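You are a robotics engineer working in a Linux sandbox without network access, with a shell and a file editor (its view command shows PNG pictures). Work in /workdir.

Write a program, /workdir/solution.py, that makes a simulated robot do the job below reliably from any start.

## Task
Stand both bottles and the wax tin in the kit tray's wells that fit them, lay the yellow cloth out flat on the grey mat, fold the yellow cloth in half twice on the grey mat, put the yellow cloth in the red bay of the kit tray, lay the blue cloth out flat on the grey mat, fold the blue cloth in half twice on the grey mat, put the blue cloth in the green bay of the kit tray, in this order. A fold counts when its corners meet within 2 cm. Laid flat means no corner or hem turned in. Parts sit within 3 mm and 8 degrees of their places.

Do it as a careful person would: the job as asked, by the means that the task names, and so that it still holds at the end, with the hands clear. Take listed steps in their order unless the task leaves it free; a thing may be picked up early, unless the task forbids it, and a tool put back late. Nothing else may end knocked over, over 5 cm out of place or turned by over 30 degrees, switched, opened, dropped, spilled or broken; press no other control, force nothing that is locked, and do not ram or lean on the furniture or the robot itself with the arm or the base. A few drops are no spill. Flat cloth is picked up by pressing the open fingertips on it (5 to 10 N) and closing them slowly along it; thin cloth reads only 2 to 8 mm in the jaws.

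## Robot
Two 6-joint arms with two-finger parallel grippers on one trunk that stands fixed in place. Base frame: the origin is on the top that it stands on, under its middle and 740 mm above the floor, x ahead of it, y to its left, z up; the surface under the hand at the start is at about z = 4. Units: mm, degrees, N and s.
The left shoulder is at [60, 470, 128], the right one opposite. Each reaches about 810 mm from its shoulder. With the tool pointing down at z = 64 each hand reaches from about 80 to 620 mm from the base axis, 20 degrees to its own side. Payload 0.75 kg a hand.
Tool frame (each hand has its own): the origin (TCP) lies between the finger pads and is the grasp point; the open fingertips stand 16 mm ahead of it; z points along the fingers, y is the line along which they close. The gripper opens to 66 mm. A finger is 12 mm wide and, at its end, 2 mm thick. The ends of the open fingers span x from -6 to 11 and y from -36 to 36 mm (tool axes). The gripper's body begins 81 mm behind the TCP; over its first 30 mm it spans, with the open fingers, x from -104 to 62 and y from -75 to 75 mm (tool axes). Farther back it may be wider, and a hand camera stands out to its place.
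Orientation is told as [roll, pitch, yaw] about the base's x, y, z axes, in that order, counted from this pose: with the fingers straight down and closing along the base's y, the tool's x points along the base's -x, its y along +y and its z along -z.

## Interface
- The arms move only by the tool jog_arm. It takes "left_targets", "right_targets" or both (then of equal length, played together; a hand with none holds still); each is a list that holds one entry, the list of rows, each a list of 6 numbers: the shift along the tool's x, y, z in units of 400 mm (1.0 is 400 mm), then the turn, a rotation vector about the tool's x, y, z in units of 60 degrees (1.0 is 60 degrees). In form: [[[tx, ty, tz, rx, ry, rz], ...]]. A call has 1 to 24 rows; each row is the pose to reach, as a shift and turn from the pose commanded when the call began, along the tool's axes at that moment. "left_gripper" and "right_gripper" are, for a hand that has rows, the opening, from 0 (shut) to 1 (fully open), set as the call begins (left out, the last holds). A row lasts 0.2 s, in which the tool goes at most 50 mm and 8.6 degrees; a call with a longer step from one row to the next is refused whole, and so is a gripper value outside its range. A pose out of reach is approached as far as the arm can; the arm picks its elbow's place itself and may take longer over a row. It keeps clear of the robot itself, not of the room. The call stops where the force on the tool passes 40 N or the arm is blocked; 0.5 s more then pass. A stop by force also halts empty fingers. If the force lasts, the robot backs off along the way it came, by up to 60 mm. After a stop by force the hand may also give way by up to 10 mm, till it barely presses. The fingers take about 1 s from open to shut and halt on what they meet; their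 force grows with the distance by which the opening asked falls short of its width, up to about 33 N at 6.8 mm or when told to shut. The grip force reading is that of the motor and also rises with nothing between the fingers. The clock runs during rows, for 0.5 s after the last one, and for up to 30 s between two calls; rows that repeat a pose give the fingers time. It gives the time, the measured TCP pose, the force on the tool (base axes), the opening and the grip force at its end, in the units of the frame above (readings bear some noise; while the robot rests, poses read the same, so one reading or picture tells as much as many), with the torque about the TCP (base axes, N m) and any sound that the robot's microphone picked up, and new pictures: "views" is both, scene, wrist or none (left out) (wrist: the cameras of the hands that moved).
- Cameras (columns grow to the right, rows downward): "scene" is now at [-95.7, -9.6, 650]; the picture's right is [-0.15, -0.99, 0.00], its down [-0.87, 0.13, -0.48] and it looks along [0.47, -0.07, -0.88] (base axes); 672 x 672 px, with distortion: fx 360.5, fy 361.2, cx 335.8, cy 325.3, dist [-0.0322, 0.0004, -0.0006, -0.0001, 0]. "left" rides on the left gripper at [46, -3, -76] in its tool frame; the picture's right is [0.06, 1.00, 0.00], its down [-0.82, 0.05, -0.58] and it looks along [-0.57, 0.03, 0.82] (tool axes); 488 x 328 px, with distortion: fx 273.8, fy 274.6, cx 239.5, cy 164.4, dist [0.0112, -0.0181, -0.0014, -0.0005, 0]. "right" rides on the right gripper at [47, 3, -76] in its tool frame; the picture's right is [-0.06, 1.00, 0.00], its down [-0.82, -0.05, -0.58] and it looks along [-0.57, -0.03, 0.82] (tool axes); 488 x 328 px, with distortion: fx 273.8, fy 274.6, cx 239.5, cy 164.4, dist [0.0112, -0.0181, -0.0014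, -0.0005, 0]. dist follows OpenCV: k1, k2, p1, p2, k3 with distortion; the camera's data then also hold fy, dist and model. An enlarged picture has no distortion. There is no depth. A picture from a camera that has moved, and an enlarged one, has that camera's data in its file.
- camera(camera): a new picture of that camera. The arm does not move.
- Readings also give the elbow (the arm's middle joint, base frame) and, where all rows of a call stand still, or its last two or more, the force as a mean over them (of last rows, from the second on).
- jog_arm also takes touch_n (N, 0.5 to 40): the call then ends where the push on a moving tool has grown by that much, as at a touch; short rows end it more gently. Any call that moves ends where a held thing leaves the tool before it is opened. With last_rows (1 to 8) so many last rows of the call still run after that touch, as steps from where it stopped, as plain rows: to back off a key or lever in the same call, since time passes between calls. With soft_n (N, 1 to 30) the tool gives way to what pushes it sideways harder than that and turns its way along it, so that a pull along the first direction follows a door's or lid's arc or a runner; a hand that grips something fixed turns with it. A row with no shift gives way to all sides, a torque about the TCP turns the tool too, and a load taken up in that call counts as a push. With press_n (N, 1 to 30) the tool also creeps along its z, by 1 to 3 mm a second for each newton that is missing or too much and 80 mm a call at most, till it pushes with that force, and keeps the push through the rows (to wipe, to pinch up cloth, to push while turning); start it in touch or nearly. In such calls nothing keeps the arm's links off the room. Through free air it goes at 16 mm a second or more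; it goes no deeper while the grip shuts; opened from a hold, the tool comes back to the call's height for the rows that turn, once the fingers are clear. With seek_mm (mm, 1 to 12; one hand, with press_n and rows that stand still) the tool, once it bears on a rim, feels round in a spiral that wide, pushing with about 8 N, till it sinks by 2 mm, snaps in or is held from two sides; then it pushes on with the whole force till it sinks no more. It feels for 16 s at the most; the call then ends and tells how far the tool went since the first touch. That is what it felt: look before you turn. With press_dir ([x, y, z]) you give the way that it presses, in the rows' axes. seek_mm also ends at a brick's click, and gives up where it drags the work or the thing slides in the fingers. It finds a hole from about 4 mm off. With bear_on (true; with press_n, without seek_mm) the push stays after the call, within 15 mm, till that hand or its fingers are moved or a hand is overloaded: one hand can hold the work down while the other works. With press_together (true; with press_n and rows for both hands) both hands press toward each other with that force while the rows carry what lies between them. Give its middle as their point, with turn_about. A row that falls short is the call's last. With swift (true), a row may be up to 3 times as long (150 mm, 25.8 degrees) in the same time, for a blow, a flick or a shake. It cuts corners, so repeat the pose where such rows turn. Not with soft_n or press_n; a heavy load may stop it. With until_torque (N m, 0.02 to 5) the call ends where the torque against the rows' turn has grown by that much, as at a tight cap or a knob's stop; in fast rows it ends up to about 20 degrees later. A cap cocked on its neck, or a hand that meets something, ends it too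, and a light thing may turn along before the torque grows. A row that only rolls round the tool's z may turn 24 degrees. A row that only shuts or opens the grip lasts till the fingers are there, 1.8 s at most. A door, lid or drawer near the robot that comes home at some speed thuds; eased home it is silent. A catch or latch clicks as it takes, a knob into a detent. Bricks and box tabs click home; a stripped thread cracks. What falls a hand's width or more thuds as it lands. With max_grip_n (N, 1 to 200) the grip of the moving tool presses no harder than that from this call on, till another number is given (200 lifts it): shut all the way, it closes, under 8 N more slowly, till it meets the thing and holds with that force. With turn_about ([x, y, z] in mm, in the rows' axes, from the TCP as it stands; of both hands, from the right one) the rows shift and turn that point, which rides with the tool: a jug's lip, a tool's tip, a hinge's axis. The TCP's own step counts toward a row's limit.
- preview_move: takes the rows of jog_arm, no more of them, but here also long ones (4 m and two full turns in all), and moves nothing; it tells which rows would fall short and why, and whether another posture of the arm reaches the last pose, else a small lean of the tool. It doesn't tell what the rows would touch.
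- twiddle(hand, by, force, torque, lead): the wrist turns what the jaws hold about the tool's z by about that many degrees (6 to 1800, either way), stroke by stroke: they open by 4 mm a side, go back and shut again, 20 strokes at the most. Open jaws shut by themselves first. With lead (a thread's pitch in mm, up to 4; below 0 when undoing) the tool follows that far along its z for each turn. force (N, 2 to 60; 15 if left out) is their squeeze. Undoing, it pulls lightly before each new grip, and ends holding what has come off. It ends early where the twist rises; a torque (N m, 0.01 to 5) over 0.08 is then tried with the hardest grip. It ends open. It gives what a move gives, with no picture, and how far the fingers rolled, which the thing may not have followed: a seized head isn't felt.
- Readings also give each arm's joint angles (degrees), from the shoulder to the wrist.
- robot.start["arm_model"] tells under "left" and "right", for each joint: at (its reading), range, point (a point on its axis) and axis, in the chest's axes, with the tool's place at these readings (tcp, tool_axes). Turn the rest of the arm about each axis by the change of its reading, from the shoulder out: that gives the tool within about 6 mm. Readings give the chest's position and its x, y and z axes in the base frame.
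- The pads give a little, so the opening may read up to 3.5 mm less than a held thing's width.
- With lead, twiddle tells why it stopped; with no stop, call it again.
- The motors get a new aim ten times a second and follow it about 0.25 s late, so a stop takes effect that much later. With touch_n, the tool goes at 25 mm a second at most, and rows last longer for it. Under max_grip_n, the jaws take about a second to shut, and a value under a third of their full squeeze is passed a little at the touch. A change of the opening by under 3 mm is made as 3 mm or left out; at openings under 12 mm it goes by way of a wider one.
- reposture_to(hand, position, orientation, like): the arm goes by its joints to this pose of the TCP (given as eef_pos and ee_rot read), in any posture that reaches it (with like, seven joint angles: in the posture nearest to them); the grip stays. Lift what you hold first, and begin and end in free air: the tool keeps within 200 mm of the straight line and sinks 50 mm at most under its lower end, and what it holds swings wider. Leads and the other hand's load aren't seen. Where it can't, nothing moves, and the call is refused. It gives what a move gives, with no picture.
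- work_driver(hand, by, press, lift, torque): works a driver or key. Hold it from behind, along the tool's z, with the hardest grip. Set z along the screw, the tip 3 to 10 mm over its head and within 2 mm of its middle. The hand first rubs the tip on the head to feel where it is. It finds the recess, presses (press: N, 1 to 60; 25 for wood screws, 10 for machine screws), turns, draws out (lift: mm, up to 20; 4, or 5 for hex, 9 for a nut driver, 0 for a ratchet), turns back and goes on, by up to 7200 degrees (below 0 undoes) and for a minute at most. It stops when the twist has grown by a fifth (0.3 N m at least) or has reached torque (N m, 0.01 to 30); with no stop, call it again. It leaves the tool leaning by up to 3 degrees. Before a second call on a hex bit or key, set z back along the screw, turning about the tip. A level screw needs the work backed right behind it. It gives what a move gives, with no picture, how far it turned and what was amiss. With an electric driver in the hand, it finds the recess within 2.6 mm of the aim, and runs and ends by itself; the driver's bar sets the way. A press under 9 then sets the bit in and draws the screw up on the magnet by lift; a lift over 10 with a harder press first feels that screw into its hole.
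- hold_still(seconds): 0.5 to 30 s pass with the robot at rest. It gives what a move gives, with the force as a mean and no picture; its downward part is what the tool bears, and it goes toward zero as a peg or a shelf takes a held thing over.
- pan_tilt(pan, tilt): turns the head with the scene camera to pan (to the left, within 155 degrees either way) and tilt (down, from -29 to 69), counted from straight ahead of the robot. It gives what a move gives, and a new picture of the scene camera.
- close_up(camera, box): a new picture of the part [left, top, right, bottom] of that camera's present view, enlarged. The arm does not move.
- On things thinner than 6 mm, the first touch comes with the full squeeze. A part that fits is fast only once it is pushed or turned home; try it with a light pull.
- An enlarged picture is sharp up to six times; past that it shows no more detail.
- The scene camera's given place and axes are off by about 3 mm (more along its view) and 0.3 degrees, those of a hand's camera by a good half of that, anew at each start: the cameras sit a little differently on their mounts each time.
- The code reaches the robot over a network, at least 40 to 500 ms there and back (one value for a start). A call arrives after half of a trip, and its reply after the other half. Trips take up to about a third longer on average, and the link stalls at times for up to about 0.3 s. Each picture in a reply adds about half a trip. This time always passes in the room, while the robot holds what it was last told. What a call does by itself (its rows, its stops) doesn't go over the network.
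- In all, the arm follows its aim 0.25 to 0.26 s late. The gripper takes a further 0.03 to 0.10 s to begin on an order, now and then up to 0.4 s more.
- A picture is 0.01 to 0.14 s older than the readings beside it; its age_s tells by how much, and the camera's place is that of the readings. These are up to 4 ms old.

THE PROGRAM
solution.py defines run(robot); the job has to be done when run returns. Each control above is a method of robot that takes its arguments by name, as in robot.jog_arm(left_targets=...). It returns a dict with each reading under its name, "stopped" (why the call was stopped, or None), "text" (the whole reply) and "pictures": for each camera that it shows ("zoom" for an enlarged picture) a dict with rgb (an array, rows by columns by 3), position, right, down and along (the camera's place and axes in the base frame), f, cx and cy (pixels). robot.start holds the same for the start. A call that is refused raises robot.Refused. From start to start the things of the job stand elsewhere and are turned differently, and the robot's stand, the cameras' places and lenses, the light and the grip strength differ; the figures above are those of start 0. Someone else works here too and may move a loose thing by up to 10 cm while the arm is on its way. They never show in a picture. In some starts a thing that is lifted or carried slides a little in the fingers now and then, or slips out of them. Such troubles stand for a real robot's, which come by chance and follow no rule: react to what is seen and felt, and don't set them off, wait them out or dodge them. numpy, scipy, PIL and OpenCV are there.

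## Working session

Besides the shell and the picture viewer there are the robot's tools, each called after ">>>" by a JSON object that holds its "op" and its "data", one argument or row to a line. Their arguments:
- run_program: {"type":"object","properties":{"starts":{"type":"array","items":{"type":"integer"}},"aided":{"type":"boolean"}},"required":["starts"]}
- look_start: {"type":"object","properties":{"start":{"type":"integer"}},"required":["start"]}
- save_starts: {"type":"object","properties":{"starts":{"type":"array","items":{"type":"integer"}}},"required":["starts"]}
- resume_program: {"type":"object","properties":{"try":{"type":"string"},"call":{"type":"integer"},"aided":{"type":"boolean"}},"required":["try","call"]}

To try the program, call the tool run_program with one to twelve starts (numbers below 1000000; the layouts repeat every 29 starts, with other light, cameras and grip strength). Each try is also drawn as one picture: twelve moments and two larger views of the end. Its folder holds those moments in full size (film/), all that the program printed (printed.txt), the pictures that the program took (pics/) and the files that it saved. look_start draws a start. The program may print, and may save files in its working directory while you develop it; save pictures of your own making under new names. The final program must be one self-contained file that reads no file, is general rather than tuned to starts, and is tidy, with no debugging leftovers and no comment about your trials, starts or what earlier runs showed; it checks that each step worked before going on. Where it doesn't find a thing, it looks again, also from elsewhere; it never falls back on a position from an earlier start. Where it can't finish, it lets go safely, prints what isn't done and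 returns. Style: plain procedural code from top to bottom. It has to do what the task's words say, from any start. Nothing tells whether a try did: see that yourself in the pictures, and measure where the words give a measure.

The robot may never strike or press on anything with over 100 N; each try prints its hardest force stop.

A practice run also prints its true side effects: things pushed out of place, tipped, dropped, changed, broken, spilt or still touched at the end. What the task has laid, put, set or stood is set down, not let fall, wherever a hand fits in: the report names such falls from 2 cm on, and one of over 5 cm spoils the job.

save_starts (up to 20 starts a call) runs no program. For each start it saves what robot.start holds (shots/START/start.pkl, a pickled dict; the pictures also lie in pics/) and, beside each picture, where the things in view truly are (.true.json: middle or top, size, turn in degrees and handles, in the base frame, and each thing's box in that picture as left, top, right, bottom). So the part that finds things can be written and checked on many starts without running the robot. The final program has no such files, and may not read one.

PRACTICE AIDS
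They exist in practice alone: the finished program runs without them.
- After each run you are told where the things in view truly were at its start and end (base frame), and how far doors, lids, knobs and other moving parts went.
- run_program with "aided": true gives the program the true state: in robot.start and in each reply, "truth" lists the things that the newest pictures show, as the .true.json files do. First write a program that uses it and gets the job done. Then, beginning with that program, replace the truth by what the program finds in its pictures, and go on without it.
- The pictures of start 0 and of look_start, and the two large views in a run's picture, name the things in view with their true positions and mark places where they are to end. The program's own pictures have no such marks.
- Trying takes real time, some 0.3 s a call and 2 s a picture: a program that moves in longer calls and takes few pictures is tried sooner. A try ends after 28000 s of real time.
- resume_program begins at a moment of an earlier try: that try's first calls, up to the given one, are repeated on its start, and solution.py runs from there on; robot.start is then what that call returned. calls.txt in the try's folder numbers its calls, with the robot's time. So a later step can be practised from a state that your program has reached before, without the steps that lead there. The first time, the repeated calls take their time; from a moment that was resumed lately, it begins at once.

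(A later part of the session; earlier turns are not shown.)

>>> {"op": "run_program", "data": {
  "starts": [0,1,2,3,4,5,6,7,8,9,10,11],
  "aided": true
}}

```text
start 0: the program ran to its end; ended at 994 s after 500 calls; force stops 1, the hardest at 40 N; side effects: none; picture: runs/022_start0/film.png
truly, at the start (base frame, mm): white polish bottle middle [347.0, -538.0, 55.0], turned 105.0 degrees; lemon oil bottle middle [552.0, -510.0, 43.0], turned 119.0 degrees; wax tin middle [234.0, -532.0, 17.0], turned -158.0 degrees; yellow cloth middle [217.0, 231.0, 16.0], its own corners [[189.0, 257.0, 2.0], [171.0, 189.0, 36.0], [260.0, 122.0, 7.0], [281.0, 345.0, 5.0]], 40% lying open; grey mat top [345.0, -10.0, 4.0], turned -90.0 degrees; red bay of the kit tray top [267.0, -297.0, 5.0], turned -90.0 degrees; blue cloth middle [496.0, 291.0, 15.0], its own corners [[422.0, 325.0, 1.0], [485.0, 272.0, 1.0], [597.0, 255.0, 1.0], [527.0, 289.0, 33.0]], 23% lying open; green bay of the kit tray top [444.0, -297.0, 5.0], turned -90.0 degrees; kit tray middle [355.0, -330.0, 12.0], turned -90.0 degrees
truly, at the end (base frame, mm): white polish bottle middle [347.0, -538.0, 55.0], turned 105.0 degrees; lemon oil bottle middle [552.0, -510.0, 43.0], turned 119.0 degrees; wax tin middle [234.0, -532.0, 17.0], turned -158.0 degrees; yellow cloth middle [280.0, -247.0, 18.0], its own corners [[335.0, -272.0, 6.0], [332.0, -138.0, 9.0], [319.0, -163.0, 10.0], [331.0, -264.0, 6.0]], 34% lying open; grey mat top [345.0, -10.0, 4.0], turned -90.0 degrees; red bay of the kit tray top [270.0, -302.0, 5.0], turned -92.0 degrees; blue cloth middle [429.0, -318.0, 14.0], its own corners [[511.0, -307.0, 6.0], [404.0, -214.0, 25.0], [409.0, -211.0, 31.0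], [465.0, -319.0, 21.0]], 33% lying open; green bay of the kit tray top [447.0, -308.0, 5.0], turned -92.0 degrees; kit tray middle [358.0, -338.0, 12.0], turned -92.0 degrees

start 1: the program ran to its end; ended at 751 s after 454 calls; force stops 0; side effects: none; picture: runs/022_start1/film.png
truly, at the start (base frame, mm): white polish bottle middle [180.0, -535.0, 55.0], turned 179.0 degrees; lemon oil bottle middle [386.0, -569.0, 43.0], turned -100.0 degrees; wax tin middle [266.0, -517.0, 17.0], turned 173.0 degrees; yellow cloth middle [287.0, 342.0, 17.0], its own corners [[278.0, 355.0, 1.0], [223.0, 269.0, 18.0], [318.0, 224.0, 1.0], [360.0, 449.0, 5.0]], 41% lying open; grey mat top [395.0, -10.0, 4.0], turned -90.0 degrees; red bay of the kit tray top [317.0, -297.0, 5.0], turned -90.0 degrees; blue cloth middle [554.0, 245.0, 14.0], its own corners [[470.0, 299.0, 1.0], [526.0, 255.0, 1.0], [649.0, 195.0, 1.0], [645.0, 319.0, 1.0]], 30% lying open; green bay of the kit tray top [494.0, -297.0, 5.0], turned -90.0 degrees; kit tray middle [405.0, -330.0, 12.0], turned -90.0 degrees
truly, at the end (base frame, mm): white polish bottle middle [180.0, -535.0, 55.0], turned 179.0 degrees; lemon oil bottle middle [386.0, -569.0, 43.0], turned -100.0 degrees; wax tin middle [266.0, -517.0, 17.0], turned 173.0 degrees; yellow cloth middle [337.0, -291.0, 19.0], its own corners [[300.0, -382.0, 19.0], [288.0, -181.0, 35.0], [261.0, -293.0, 6.0], [322.0, -268.0, 12.0]], 25% lying open; grey mat top [395.0, -10.0, 4.0], turned -90.0 degrees; red bay of the kit tray top [316.0, -298.0, 5.0], turned -90.0 degrees; blue cloth middle [416.0, -45.0, 15.0], its own corners [[454.0, 67.0, 5.0], [380.0, -106.0, 10.0], [459.0, -32.0, 9.0], [491.0, -30.0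, 14.0]], 27% lying open; green bay of the kit tray top [493.0, -297.0, 5.0], turned -90.0 degrees; kit tray middle [404.0, -331.0, 12.0], turned -90.0 degrees

start 2: the program ran to its end; ended at 691 s after 371 calls; force stops 0; side effects: none; picture: runs/022_start2/film.png
truly, at the start (base frame, mm): white polish bottle middle [421.0, -581.0, 55.0], turned -85.0 degrees; lemon oil bottle middle [308.0, -534.0, 43.0], turned -30.0 degrees; wax tin middle [533.0, -538.0, 17.0], turned -53.0 degrees; yellow cloth middle [279.0, 255.0, 16.0], its own corners [[252.0, 277.0, 1.0], [199.0, 187.0, 2.0], [284.0, 133.0, 27.0], [386.0, 299.0, 4.0]], 40% lying open; grey mat top [395.0, -10.0, 4.0], turned -90.0 degrees; red bay of the kit tray top [316.0, -297.0, 5.0], turned -90.0 degrees; blue cloth middle [582.0, 227.0, 14.0], its own corners [[503.0, 284.0, 1.0], [554.0, 233.0, 1.0], [691.0, 173.0, 1.0], [640.0, 319.0, 1.0]], 32% lying open; green bay of the kit tray top [493.0, -297.0, 5.0], turned -90.0 degrees; kit tray middle [405.0, -330.0, 12.0], turned -90.0 degrees
truly, at the end (base frame, mm): white polish bottle middle [421.0, -581.0, 55.0], turned -85.0 degrees; lemon oil bottle middle [308.0, -534.0, 43.0], turned -30.0 degrees; wax tin middle [533.0, -538.0, 17.0], turned -53.0 degrees; yellow cloth middle [321.0, -287.0, 18.0], its own corners [[242.0, -308.0, 8.0], [234.0, -196.0, 21.0], [432.0, -183.0, 6.0], [276.0, -294.0, 12.0]], 46% lying open; grey mat top [395.0, -10.0, 4.0], turned -90.0 degrees; red bay of the kit tray top [316.0, -297.0, 5.0], turned -90.0 degrees; blue cloth middle [469.0, -208.0, 17.0], its own corners [[561.0, -273.0, 6.0], [542.0, -231.0, 11.0], [405.0, -80.0, 5.0], [551.0, -136.0, 14.0]], 47%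 lying open; green bay of the kit tray top [493.0, -297.0, 5.0], turned -90.0 degrees; kit tray middle [405.0, -330.0, 12.0], turned -90.0 degrees

start 3: the program ran to its end; ended at 633 s after 354 calls; force stops 0; side effects: none; picture: runs/022_start3/film.png
truly, at the start (base frame, mm): white polish bottle middle [267.0, -634.0, 55.0], turned 23.0 degrees; lemon oil bottle middle [460.0, -589.0, 43.0], turned 18.0 degrees; wax tin middle [583.0, -597.0, 17.0], turned -161.0 degrees; yellow cloth middle [246.0, 256.0, 15.0], its own corners [[248.0, 259.0, 1.0], [169.0, 234.0, 30.0], [237.0, 137.0, 1.0], [350.0, 284.0, 2.0]], 39% lying open; grey mat top [395.0, -60.0, 4.0], turned -90.0 degrees; red bay of the kit tray top [316.0, -347.0, 5.0], turned -90.0 degrees; blue cloth middle [548.0, 212.0, 15.0], its own corners [[459.0, 218.0, 1.0], [532.0, 197.0, 1.0], [639.0, 176.0, 1.0], [615.0, 298.0, 1.0]], 29% lying open; green bay of the kit tray top [493.0, -347.0, 5.0], turned -90.0 degrees; kit tray middle [405.0, -380.0, 12.0], turned -90.0 degrees
truly, at the end (base frame, mm): white polish bottle middle [267.0, -634.0, 55.0], turned 23.0 degrees; lemon oil bottle middle [460.0, -589.0, 43.0], turned 18.0 degrees; yellow cloth middle [325.0, -345.0, 13.0], its own corners [[320.0, -232.0, 35.0], [309.0, -243.0, 39.0], [393.0, -345.0, 14.0], [388.0, -319.0, 6.0]], 32% lying open; grey mat top [395.0, -60.0, 4.0], turned -90.0 degrees; red bay of the kit tray top [316.0, -350.0, 5.0], turned -89.0 degrees; blue cloth middle [371.0, -57.0, 6.0], its own corners [[247.0, -180.0, 14.0], [471.0, -152.0, 5.0], [495.0, 43.0, 6.0], [259.0, 54.0, 10.0]], 93% lying open; green bay of the kit tray top [493.0, -349.0, 5.0], turned -89.0 degrees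; kit tray middle [405.0, -383.0, 12.0], turned -89.0 degrees

start 4: the program ran to its end; ended at 930 s after 538 calls; force stops 0; side effects: none; picture: runs/022_start4/film.png
truly, at the start (base frame, mm): white polish bottle middle [380.0, -519.0, 55.0], turned 83.0 degrees; lemon oil bottle middle [202.0, -551.0, 43.0], turned 93.0 degrees; wax tin middle [645.0, -528.0, 17.0], turned -30.0 degrees; yellow cloth middle [286.0, 326.0, 14.0], its own corners [[270.0, 340.0, 1.0], [186.0, 272.0, 2.0], [279.0, 204.0, 1.0], [377.0, 380.0, 1.0]], 43% lying open; grey mat top [395.0, -10.0, 4.0], turned -90.0 degrees; red bay of the kit tray top [316.0, -297.0, 5.0], turned -90.0 degrees; blue cloth middle [549.0, 260.0, 17.0], its own corners [[480.0, 307.0, 1.0], [532.0, 247.0, 1.0], [611.0, 166.0, 1.0], [550.0, 234.0, 42.0]], 25% lying open; green bay of the kit tray top [493.0, -297.0, 5.0], turned -90.0 degrees; kit tray middle [405.0, -330.0, 12.0], turned -90.0 degrees
truly, at the end (base frame, mm): white polish bottle middle [380.0, -519.0, 55.0], turned 83.0 degrees; lemon oil bottle middle [202.0, -551.0, 43.0], turned 93.0 degrees; wax tin middle [645.0, -528.0, 17.0], turned -30.0 degrees; yellow cloth middle [335.0, -109.0, 9.0], its own corners [[322.0, -31.0, 6.0], [225.0, -188.0, 1.0], [237.0, -8.0, 5.0], [489.0, -35.0, 9.0]], 57% lying open; grey mat top [395.0, -10.0, 4.0], turned -90.0 degrees; red bay of the kit tray top [316.0, -297.0, 5.0], turned -90.0 degrees; blue cloth middle [479.0, -307.0, 12.0], its own corners [[414.0, -267.0, 25.0], [431.0, -248.0, 9.0], [427.0, -242.0, 6.0], [463.0, -273.0, 7.0]], 25% lying open; green bay of the kit tray top [493.0, -297.0, 5.0], turned -90.0 degrees; kit tray middle [405.0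, -330.0, 12.0], turned -90.0 degrees

start 5: the program ran to its end; ended at 586 s after 334 calls; force stops 1, the hardest at 49 N; side effects: none; picture: runs/022_start5/film.png
truly, at the start (base frame, mm): white polish bottle middle [129.0, -585.0, 55.0], turned -157.0 degrees; lemon oil bottle middle [321.0, -529.0, 43.0], turned -172.0 degrees; wax tin middle [471.0, -537.0, 17.0], turned 169.0 degrees; yellow cloth middle [137.0, 248.0, 16.0], its own corners [[136.0, 261.0, 1.0], [64.0, 190.0, 21.0], [114.0, 141.0, 6.0], [254.0, 308.0, 2.0]], 40% lying open; grey mat top [295.0, -10.0, 4.0], turned -90.0 degrees; red bay of the kit tray top [216.0, -297.0, 5.0], turned -90.0 degrees; blue cloth middle [465.0, 251.0, 14.0], its own corners [[390.0, 305.0, 1.0], [450.0, 246.0, 1.0], [547.0, 201.0, 1.0], [549.0, 335.0, 1.0]], 31% lying open; green bay of the kit tray top [393.0, -297.0, 5.0], turned -90.0 degrees
truly, at the end (base frame, mm): white polish bottle middle [129.0, -585.0, 55.0], turned -157.0 degrees; lemon oil bottle middle [321.0, -529.0, 43.0], turned -172.0 degrees; wax tin middle [471.0, -537.0, 17.0], turned 169.0 degrees; yellow cloth middle [217.0, -313.0, 12.0], its own corners [[213.0, -200.0, 1.0], [137.0, -348.0, 8.0], [135.0, -352.0, 8.0], [213.0, -203.0, 11.0]], 35% lying open; grey mat top [295.0, -10.0, 4.0], turned -90.0 degrees; red bay of the kit tray top [211.0, -324.0, 5.0], turned -86.0 degrees; blue cloth middle [302.0, -7.0, 6.0], its own corners [[186.0, 124.0, 5.0], [188.0, -102.0, 5.0], [406.0, -137.0, 14.0], [398.0, 86.0, 5.0]], 94% lying open; green bay of the kit tray top [387.0, -311.0, 5.0], turned -86.0 degrees; kit tray middle [301.0, -351.0, 12.0], turned -86.0 degrees

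start 6: the program ran to its end; ended at 831 s after 475 calls; force stops 0; side effects: none; picture: runs/022_start6/film.png
truly, at the start (base frame, mm): white polish bottle middle [371.0, -511.0, 55.0], turned -114.0 degrees; lemon oil bottle middle [472.0, -568.0, 43.0], turned 166.0 degrees; wax tin middle [204.0, -515.0, 17.0], turned -61.0 degrees; yellow cloth middle [264.0, 292.0, 15.0], its own corners [[224.0, 283.0, 1.0], [223.0, 194.0, 2.0], [325.0, 186.0, 8.0], [317.0, 374.0, 1.0]], 42% lying open; grey mat top [395.0, -10.0, 4.0], turned -90.0 degrees; red bay of the kit tray top [316.0, -297.0, 5.0], turned -90.0 degrees; blue cloth middle [568.0, 302.0, 15.0], its own corners [[482.0, 286.0, 1.0], [562.0, 287.0, 1.0], [677.0, 333.0, 1.0], [564.0, 417.0, 1.0]], 32% lying open; green bay of the kit tray top [493.0, -297.0, 5.0], turned -90.0 degrees; kit tray middle [405.0, -330.0, 12.0], turned -90.0 degrees
truly, at the end (base frame, mm): white polish bottle middle [371.0, -511.0, 55.0], turned -114.0 degrees; lemon oil bottle middle [472.0, -568.0, 43.0], turned 166.0 degrees; wax tin middle [204.0, -515.0, 17.0], turned -61.0 degrees; yellow cloth middle [315.0, -270.0, 16.0], its own corners [[296.0, -157.0, 5.0], [296.0, -171.0, 12.0], [383.0, -269.0, 6.0], [343.0, -261.0, 11.0]], 32% lying open; grey mat top [395.0, -10.0, 4.0], turned -90.0 degrees; red bay of the kit tray top [323.0, -303.0, 5.0], turned -93.0 degrees; blue cloth middle [498.0, -302.0, 10.0], its own corners [[507.0, -235.0, 7.0], [574.0, -250.0, 6.0], [589.0, -235.0, 20.0], [493.0, -246.0, 12.0]], 29% lying open; green bay of the kit tray top [500.0, -311.0, 5.0], turned -93.0 degrees; kit tray middle [410.0, -340.0, 12.0], turned -93.0 degrees

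start 7: the program ran to its end; ended at 606 s after 332 calls; force stops 1, the hardest at 49 N; side effects: none; picture: runs/022_start7/film.png
truly, at the start (base frame, mm): white polish bottle middle [375.0, -566.0, 55.0], turned -136.0 degrees; lemon oil bottle middle [516.0, -588.0, 43.0], turned 52.0 degrees; wax tin middle [211.0, -581.0, 17.0], turned 179.0 degrees; yellow cloth middle [177.0, 240.0, 17.0], its own corners [[174.0, 234.0, 1.0], [105.0, 203.0, 21.0], [241.0, 139.0, 1.0], [244.0, 333.0, 1.0]], 37% lying open; grey mat top [345.0, -60.0, 4.0], turned -90.0 degrees; red bay of the kit tray top [266.0, -347.0, 5.0], turned -90.0 degrees; blue cloth middle [478.0, 209.0, 13.0], its own corners [[403.0, 249.0, 3.0], [473.0, 192.0, 0.0], [562.0, 168.0, 1.0], [550.0, 290.0, 14.0]], 26% lying open; green bay of the kit tray top [443.0, -347.0, 5.0], turned -90.0 degrees; kit tray middle [355.0, -380.0, 12.0], turned -90.0 degrees
truly, at the end (base frame, mm): white polish bottle middle [375.0, -566.0, 55.0], turned -136.0 degrees; wax tin middle [211.0, -581.0, 17.0], turned 179.0 degrees; yellow cloth middle [255.0, -368.0, 13.0], its own corners [[168.0, -296.0, 24.0], [181.0, -323.0, 12.0], [246.0, -307.0, 6.0], [250.0, -332.0, 15.0]], 28% lying open; grey mat top [345.0, -60.0, 4.0], turned -90.0 degrees; red bay of the kit tray top [266.0, -347.0, 5.0], turned -90.0 degrees; blue cloth middle [346.0, -29.0, 6.0], its own corners [[459.0, -156.0, 10.0], [439.0, 63.0, 5.0], [229.0, 102.0, 11.0], [224.0, -141.0, 8.0]], 93% lying open; green bay of the kit tray top [443.0, -347.0, 5.0], turned -90.0 degrees; kit tray middle [355.0, -380.0, 12.0], turned -90.0 degrees

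start 8: the program ran to its end; ended at 842 s after 460 calls; force stops 3, the hardest at 59 N; side effects: none; picture: runs/022_start8/film.png
truly, at the start (base frame, mm): white polish bottle middle [208.0, -515.0, 55.0], turned -150.0 degrees; lemon oil bottle middle [462.0, -502.0, 43.0], turned -141.0 degrees; wax tin middle [396.0, -630.0, 17.0], turned 77.0 degrees; yellow cloth middle [284.0, 319.0, 15.0], its own corners [[275.0, 334.0, 1.0], [227.0, 229.0, 1.0], [318.0, 206.0, 1.0], [369.0, 426.0, 5.0]], 43% lying open; grey mat top [395.0, -10.0, 4.0], turned -90.0 degrees; red bay of the kit tray top [316.0, -297.0, 5.0], turned -90.0 degrees; blue cloth middle [571.0, 243.0, 14.0], its own corners [[478.0, 259.0, 1.0], [556.0, 231.0, 1.0], [678.0, 226.0, 1.0], [621.0, 344.0, 1.0]], 31% lying open; green bay of the kit tray top [493.0, -297.0, 5.0], turned -90.0 degrees; kit tray middle [405.0, -330.0, 12.0], turned -90.0 degrees
truly, at the end (base frame, mm): white polish bottle middle [208.0, -515.0, 55.0], turned -150.0 degrees; lemon oil bottle middle [462.0, -502.0, 43.0], turned -141.0 degrees; wax tin middle [396.0, -630.0, 17.0], turned 77.0 degrees; yellow cloth middle [320.0, -322.0, 16.0], its own corners [[391.0, -311.0, 8.0], [267.0, -218.0, 25.0], [406.0, -236.0, 35.0], [362.0, -306.0, 9.0]], 38% lying open; grey mat top [395.0, -10.0, 4.0], turned -90.0 degrees; red bay of the kit tray top [320.0, -320.0, 5.0], turned -91.0 degrees; blue cloth middle [479.0, -276.0, 16.0], its own corners [[445.0, -305.0, 6.0], [448.0, -330.0, 6.0], [463.0, -145.0, 5.0], [533.0, -191.0, 1.0]], 32% lying open; green bay of the kit tray top [497.0, -323.0, 5.0], turned -91.0 degrees; kit tray middle [408.0, -355.0, 12.0], turned -91.0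 degrees

start 9: the program ran to its end; ended at 702 s after 406 calls; force stops 0; side effects: none; picture: runs/022_start9/film.png
truly, at the start (base frame, mm): white polish bottle middle [350.0, -628.0, 55.0], turned 91.0 degrees; lemon oil bottle middle [600.0, -546.0, 43.0], turned -76.0 degrees; wax tin middle [421.0, -558.0, 17.0], turned -155.0 degrees; yellow cloth middle [252.0, 242.0, 14.0], its own corners [[230.0, 255.0, 1.0], [182.0, 176.0, 1.0], [240.0, 119.0, 5.0], [378.0, 304.0, 4.0]], 46% lying open; grey mat top [395.0, -10.0, 4.0], turned -90.0 degrees; red bay of the kit tray top [316.0, -297.0, 5.0], turned -90.0 degrees; blue cloth middle [501.0, 276.0, 13.0], its own corners [[417.0, 321.0, 1.0], [476.0, 266.0, 1.0], [604.0, 231.0, 1.0], [532.0, 268.0, 13.0]], 27% lying open; green bay of the kit tray top [493.0, -297.0, 5.0], turned -90.0 degrees
truly, at the end (base frame, mm): white polish bottle middle [350.0, -628.0, 55.0], turned 91.0 degrees; lemon oil bottle middle [600.0, -546.0, 43.0], turned -76.0 degrees; wax tin middle [421.0, -558.0, 17.0], turned -155.0 degrees; yellow cloth middle [329.0, -277.0, 16.0], its own corners [[403.0, -172.0, 10.0], [355.0, -176.0, 1.0], [397.0, -303.0, 9.0], [383.0, -296.0, 16.0]], 40% lying open; grey mat top [395.0, -10.0, 4.0], turned -90.0 degrees; red bay of the kit tray top [316.0, -305.0, 5.0], turned -91.0 degrees; blue cloth middle [500.0, -306.0, 11.0], its own corners [[521.0, -195.0, 27.0], [482.0, -217.0, 25.0], [413.0, -301.0, 20.0], [408.0, -307.0, 17.0]], 35% lying open; green bay of the kit tray top [493.0, -309.0, 5.0], turned -91.0 degrees; kit tray middle [404.0, -340.0, 12.0], turned -91.0 degrees

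start 10: the program ran to its end; ended at 712 s after 416 calls; force stops 0; side effects: none; picture: runs/022_start10/film.png
truly, at the start (base frame, mm): white polish bottle middle [352.0, -521.0, 55.0], turned 57.0 degrees; lemon oil bottle middle [366.0, -592.0, 43.0], turned 113.0 degrees; wax tin middle [572.0, -540.0, 17.0], turned -10.0 degrees; yellow cloth middle [265.0, 297.0, 19.0], its own corners [[269.0, 308.0, 1.0], [197.0, 236.0, 1.0], [241.0, 198.0, 1.0], [374.0, 306.0, 3.0]], 33% lying open; grey mat top [395.0, -10.0, 4.0], turned -90.0 degrees; red bay of the kit tray top [316.0, -297.0, 5.0], turned -90.0 degrees; blue cloth middle [519.0, 340.0, 16.0], its own corners [[428.0, 351.0, 1.0], [500.0, 332.0, 1.0], [613.0, 303.0, 1.0], [548.0, 346.0, 26.0]], 25% lying open; green bay of the kit tray top [493.0, -297.0, 5.0], turned -90.0 degrees; kit tray middle [405.0, -330.0, 12.0], turned -90.0 degrees
truly, at the end (base frame, mm): white polish bottle middle [352.0, -521.0, 55.0], turned 57.0 degrees; lemon oil bottle middle [366.0, -592.0, 43.0], turned 113.0 degrees; wax tin middle [572.0, -540.0, 17.0], turned -10.0 degrees; yellow cloth middle [327.0, -286.0, 15.0], its own corners [[346.0, -176.0, 5.0], [361.0, -185.0, 29.0], [231.0, -305.0, 6.0], [272.0, -335.0, 6.0]], 35% lying open; grey mat top [395.0, -10.0, 4.0], turned -90.0 degrees; red bay of the kit tray top [316.0, -298.0, 5.0], turned -90.0 degrees; blue cloth middle [490.0, -289.0, 16.0], its own corners [[401.0, -247.0, 32.0], [570.0, -203.0, 30.0], [486.0, -203.0, 38.0], [422.0, -258.0, 8.0]], 33% lying open; green bay of the kit tray top [493.0, -297.0, 5.0], turned -90.0 degrees; kit tray middle [405.0, -331.0, 12.0], turned -90.0 degrees

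start 11: the program ran to its end; ended at 940 s after 523 calls; force stops 0; side effects: none; picture: runs/022_start11/film.png
truly, at the start (base frame, mm): white polish bottle middle [486.0, -515.0, 55.0], turned 177.0 degrees; lemon oil bottle middle [530.0, -587.0, 43.0], turned -125.0 degrees; wax tin middle [355.0, -547.0, 17.0], turned -103.0 degrees; yellow cloth middle [278.0, 325.0, 15.0], its own corners [[269.0, 328.0, 1.0], [242.0, 234.0, 1.0], [299.0, 216.0, 1.0], [360.0, 433.0, 6.0]], 41% lying open; grey mat top [395.0, -10.0, 4.0], turned -90.0 degrees; red bay of the kit tray top [316.0, -297.0, 5.0], turned -90.0 degrees; blue cloth middle [565.0, 263.0, 14.0], its own corners [[470.0, 273.0, 1.0], [545.0, 260.0, 1.0], [678.0, 267.0, 1.0], [615.0, 357.0, 1.0]], 30% lying open; green bay of the kit tray top [493.0, -297.0, 5.0], turned -90.0 degrees; kit tray middle [405.0, -330.0, 12.0], turned -90.0 degrees
truly, at the end (base frame, mm): white polish bottle middle [486.0, -515.0, 55.0], turned 177.0 degrees; lemon oil bottle middle [530.0, -587.0, 43.0], turned -125.0 degrees; wax tin middle [355.0, -547.0, 17.0], turned -103.0 degrees; yellow cloth middle [311.0, -279.0, 19.0], its own corners [[353.0, -195.0, 1.0], [323.0, -176.0, 26.0], [382.0, -318.0, 15.0], [329.0, -295.0, 11.0]], 31% lying open; grey mat top [395.0, -10.0, 4.0], turned -90.0 degrees; red bay of the kit tray top [320.0, -304.0, 5.0], turned -91.0 degrees; blue cloth middle [508.0, -313.0, 13.0], its own corners [[412.0, -289.0, 10.0], [540.0, -228.0, 13.0], [532.0, -219.0, 32.0], [437.0, -292.0, 7.0]], 32% lying open; green bay of the kit tray top [497.0, -309.0, 5.0], turned -91.0 degrees; kit tray middle [407.0, -340.0, 12.0], turned -91.0 degrees
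```

```bash
cd /workdir; ls; ls src dev; wc -l src/*.py; cat dev/e15.py
```

```text
dev
pics
runs
shots
solution.py
src
start0
view
dev:
a.py
bl.py
build.sh
cal.pkl
check.py
common.py
e1.py
e10.py
e11.py
e12.py
e13.py
e14.py
e15.py
e2.py
e3.py
e4.py
e5.py
e6.py
e7.py
e8.py
e9.py
edge.py
f.py
fe.py
fr.py
fs.py
g.sh
geo.py
gl.py
harness.py
it.py
keys.py
kin0.py
lays.py
lib0.py
load.py
log1.py
m.py
mont.py
pairs.py
pairs2.py
pin.py
plot.py
q.py
replay.py
resume.py
rs.py
s.py
sh.py
shapes.pkl
sim.py
sp.py
src_013
src_018
src_020
src_021
t1.py
t10.py
t11.py
t12.py
t13.py
t14.py
t15.py
t16.py
t17.py
t18.py
t2.py
t3.py
t4.py
t5.py
t6.py
t7.py
t8.py
t9.py
tips.py
tr.py
tr12.py
tr12b.py
v12.py
v12b.py
v12c.py
w.py
wr.py
z.py

src:
p1_base.py
p2_sight.py
p3_items.py
p4_cloth.py
p5_hold.py
p6_spread.py
p7_fold.py
  286 src/p1_base.py
  338 src/p2_sight.py
  327 src/p3_items.py
  116 src/p4_cloth.py
  214 src/p5_hold.py
  198 src/p6_spread.py
  101 src/p7_fold.py
 1580 total
def see_stowed(colour,felt):
    park(*HANDS); locate_tray(); b=placed(BAYS[felt],state['tray'])
    scene_zoom(square_of(np.r_[b,0],BAY_SIZE,5)); t=truth(colour+' cloth')
    print('   STOWED',gaps_of(colour),own(colour)[:,2],t['lies_open'],(np.array(t['corners'])[:,:2]+state['shift'][:2]-b).round().tolist(),t['top_z'])
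def dump(colour,felt):
    shape=see_cloth(colour); p=flat_pinch('right',shape['middle'],[0,1]) if distance(shape['middle'],(60,-470))<620 else None
    if p is None: return
    pinch({'right':p},{'right':60},{'right':np.zeros(2)},12); b=placed(BAYS[felt],state['tray'])
    carry({'right':holding_pose('right',np.r_[p[:2],270],p[3])},{'right':holding_pose('right',np.r_[b,270],p[3])},{'right':holding_pose('right',np.r_[b,60],p[3])}); let_go()
def press_ear(colour,hand,c,inward,seconds):
    p=flat_pinch(hand,c[:2]+2*inward,inward); travel({hand:shifted(p,np.r_[26*inward,70])},{hand:0})
    descend({hand:shifted(p,np.r_[22*inward,0])},(30,14)); resync(hand); move({hand:shifted(p,np.r_[0*inward,10])},pace=8)
    touch_down({hand:p},(),4); state['robot'].hold_still(seconds=seconds); rise([hand],60)
def do_cloth(colour,felt,k):
    size=CLOTH_SIZE[colour]; state['colour']=colour; locate_tray()
    shape,way=spread(colour,9)
    if not nearly_flat(shape,size): raise GiveUp('not flat')
    print('   FOLD1',way); fold_across(shape,way)
    shape=see_cloth(colour,3); c=own(colour); i=c[:,2].argmax()
    if c[i,2]>15 and OPTION['ear']:
        print('   EAR',c[i]); press_ear(colour,'left' if c[i,1]>shape['middle'][1] else 'right',c[i],unit(np.sign(shape['middle']-c[i,:2])),OPTION['ear']); shape=see_cloth(colour,3); print('   EAR after',own(colour)[i])
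    print('   FOLD2'); fold_middle(shape)
    shape=see_cloth(colour,5)
    if shape['area']>.36*size**2: raise GiveUp('not folded')
    print('   STOW'); locate_tray(); stow(shape,felt); see_stowed(colour,felt)
def run(robot):
    setup(robot); k=which(robot)
    for n,(colour,felt) in enumerate((('yellow',RED),('blue',GREEN))):
        width,force=((30,7),(30,13),(44,9))[(k+n)%3]
        OPTION.update(depth=(21,27)[(k+n)%2],hands=(1,1,2)[(k//3+2*n)%3],width=width,force=force,bite=(24,34)[k//2%2],iron=('hover','pin')[(k//6+n)%2],ear=(15,0,1,0)[(k//2+n)%4])
        print('   CASE',k,colour,' '.join(f'{a}={b}' for a,b in OPTION.items()))
        try: do_cloth(colour,felt,k)
        except (GiveUp,Setback,robot.Refused) as e:
            print('   GIVEUP',e); let_go()
            try:
                if not n: dump(colour,felt)
            except (GiveUp,Setback,robot.Refused) as e: let_go()
```

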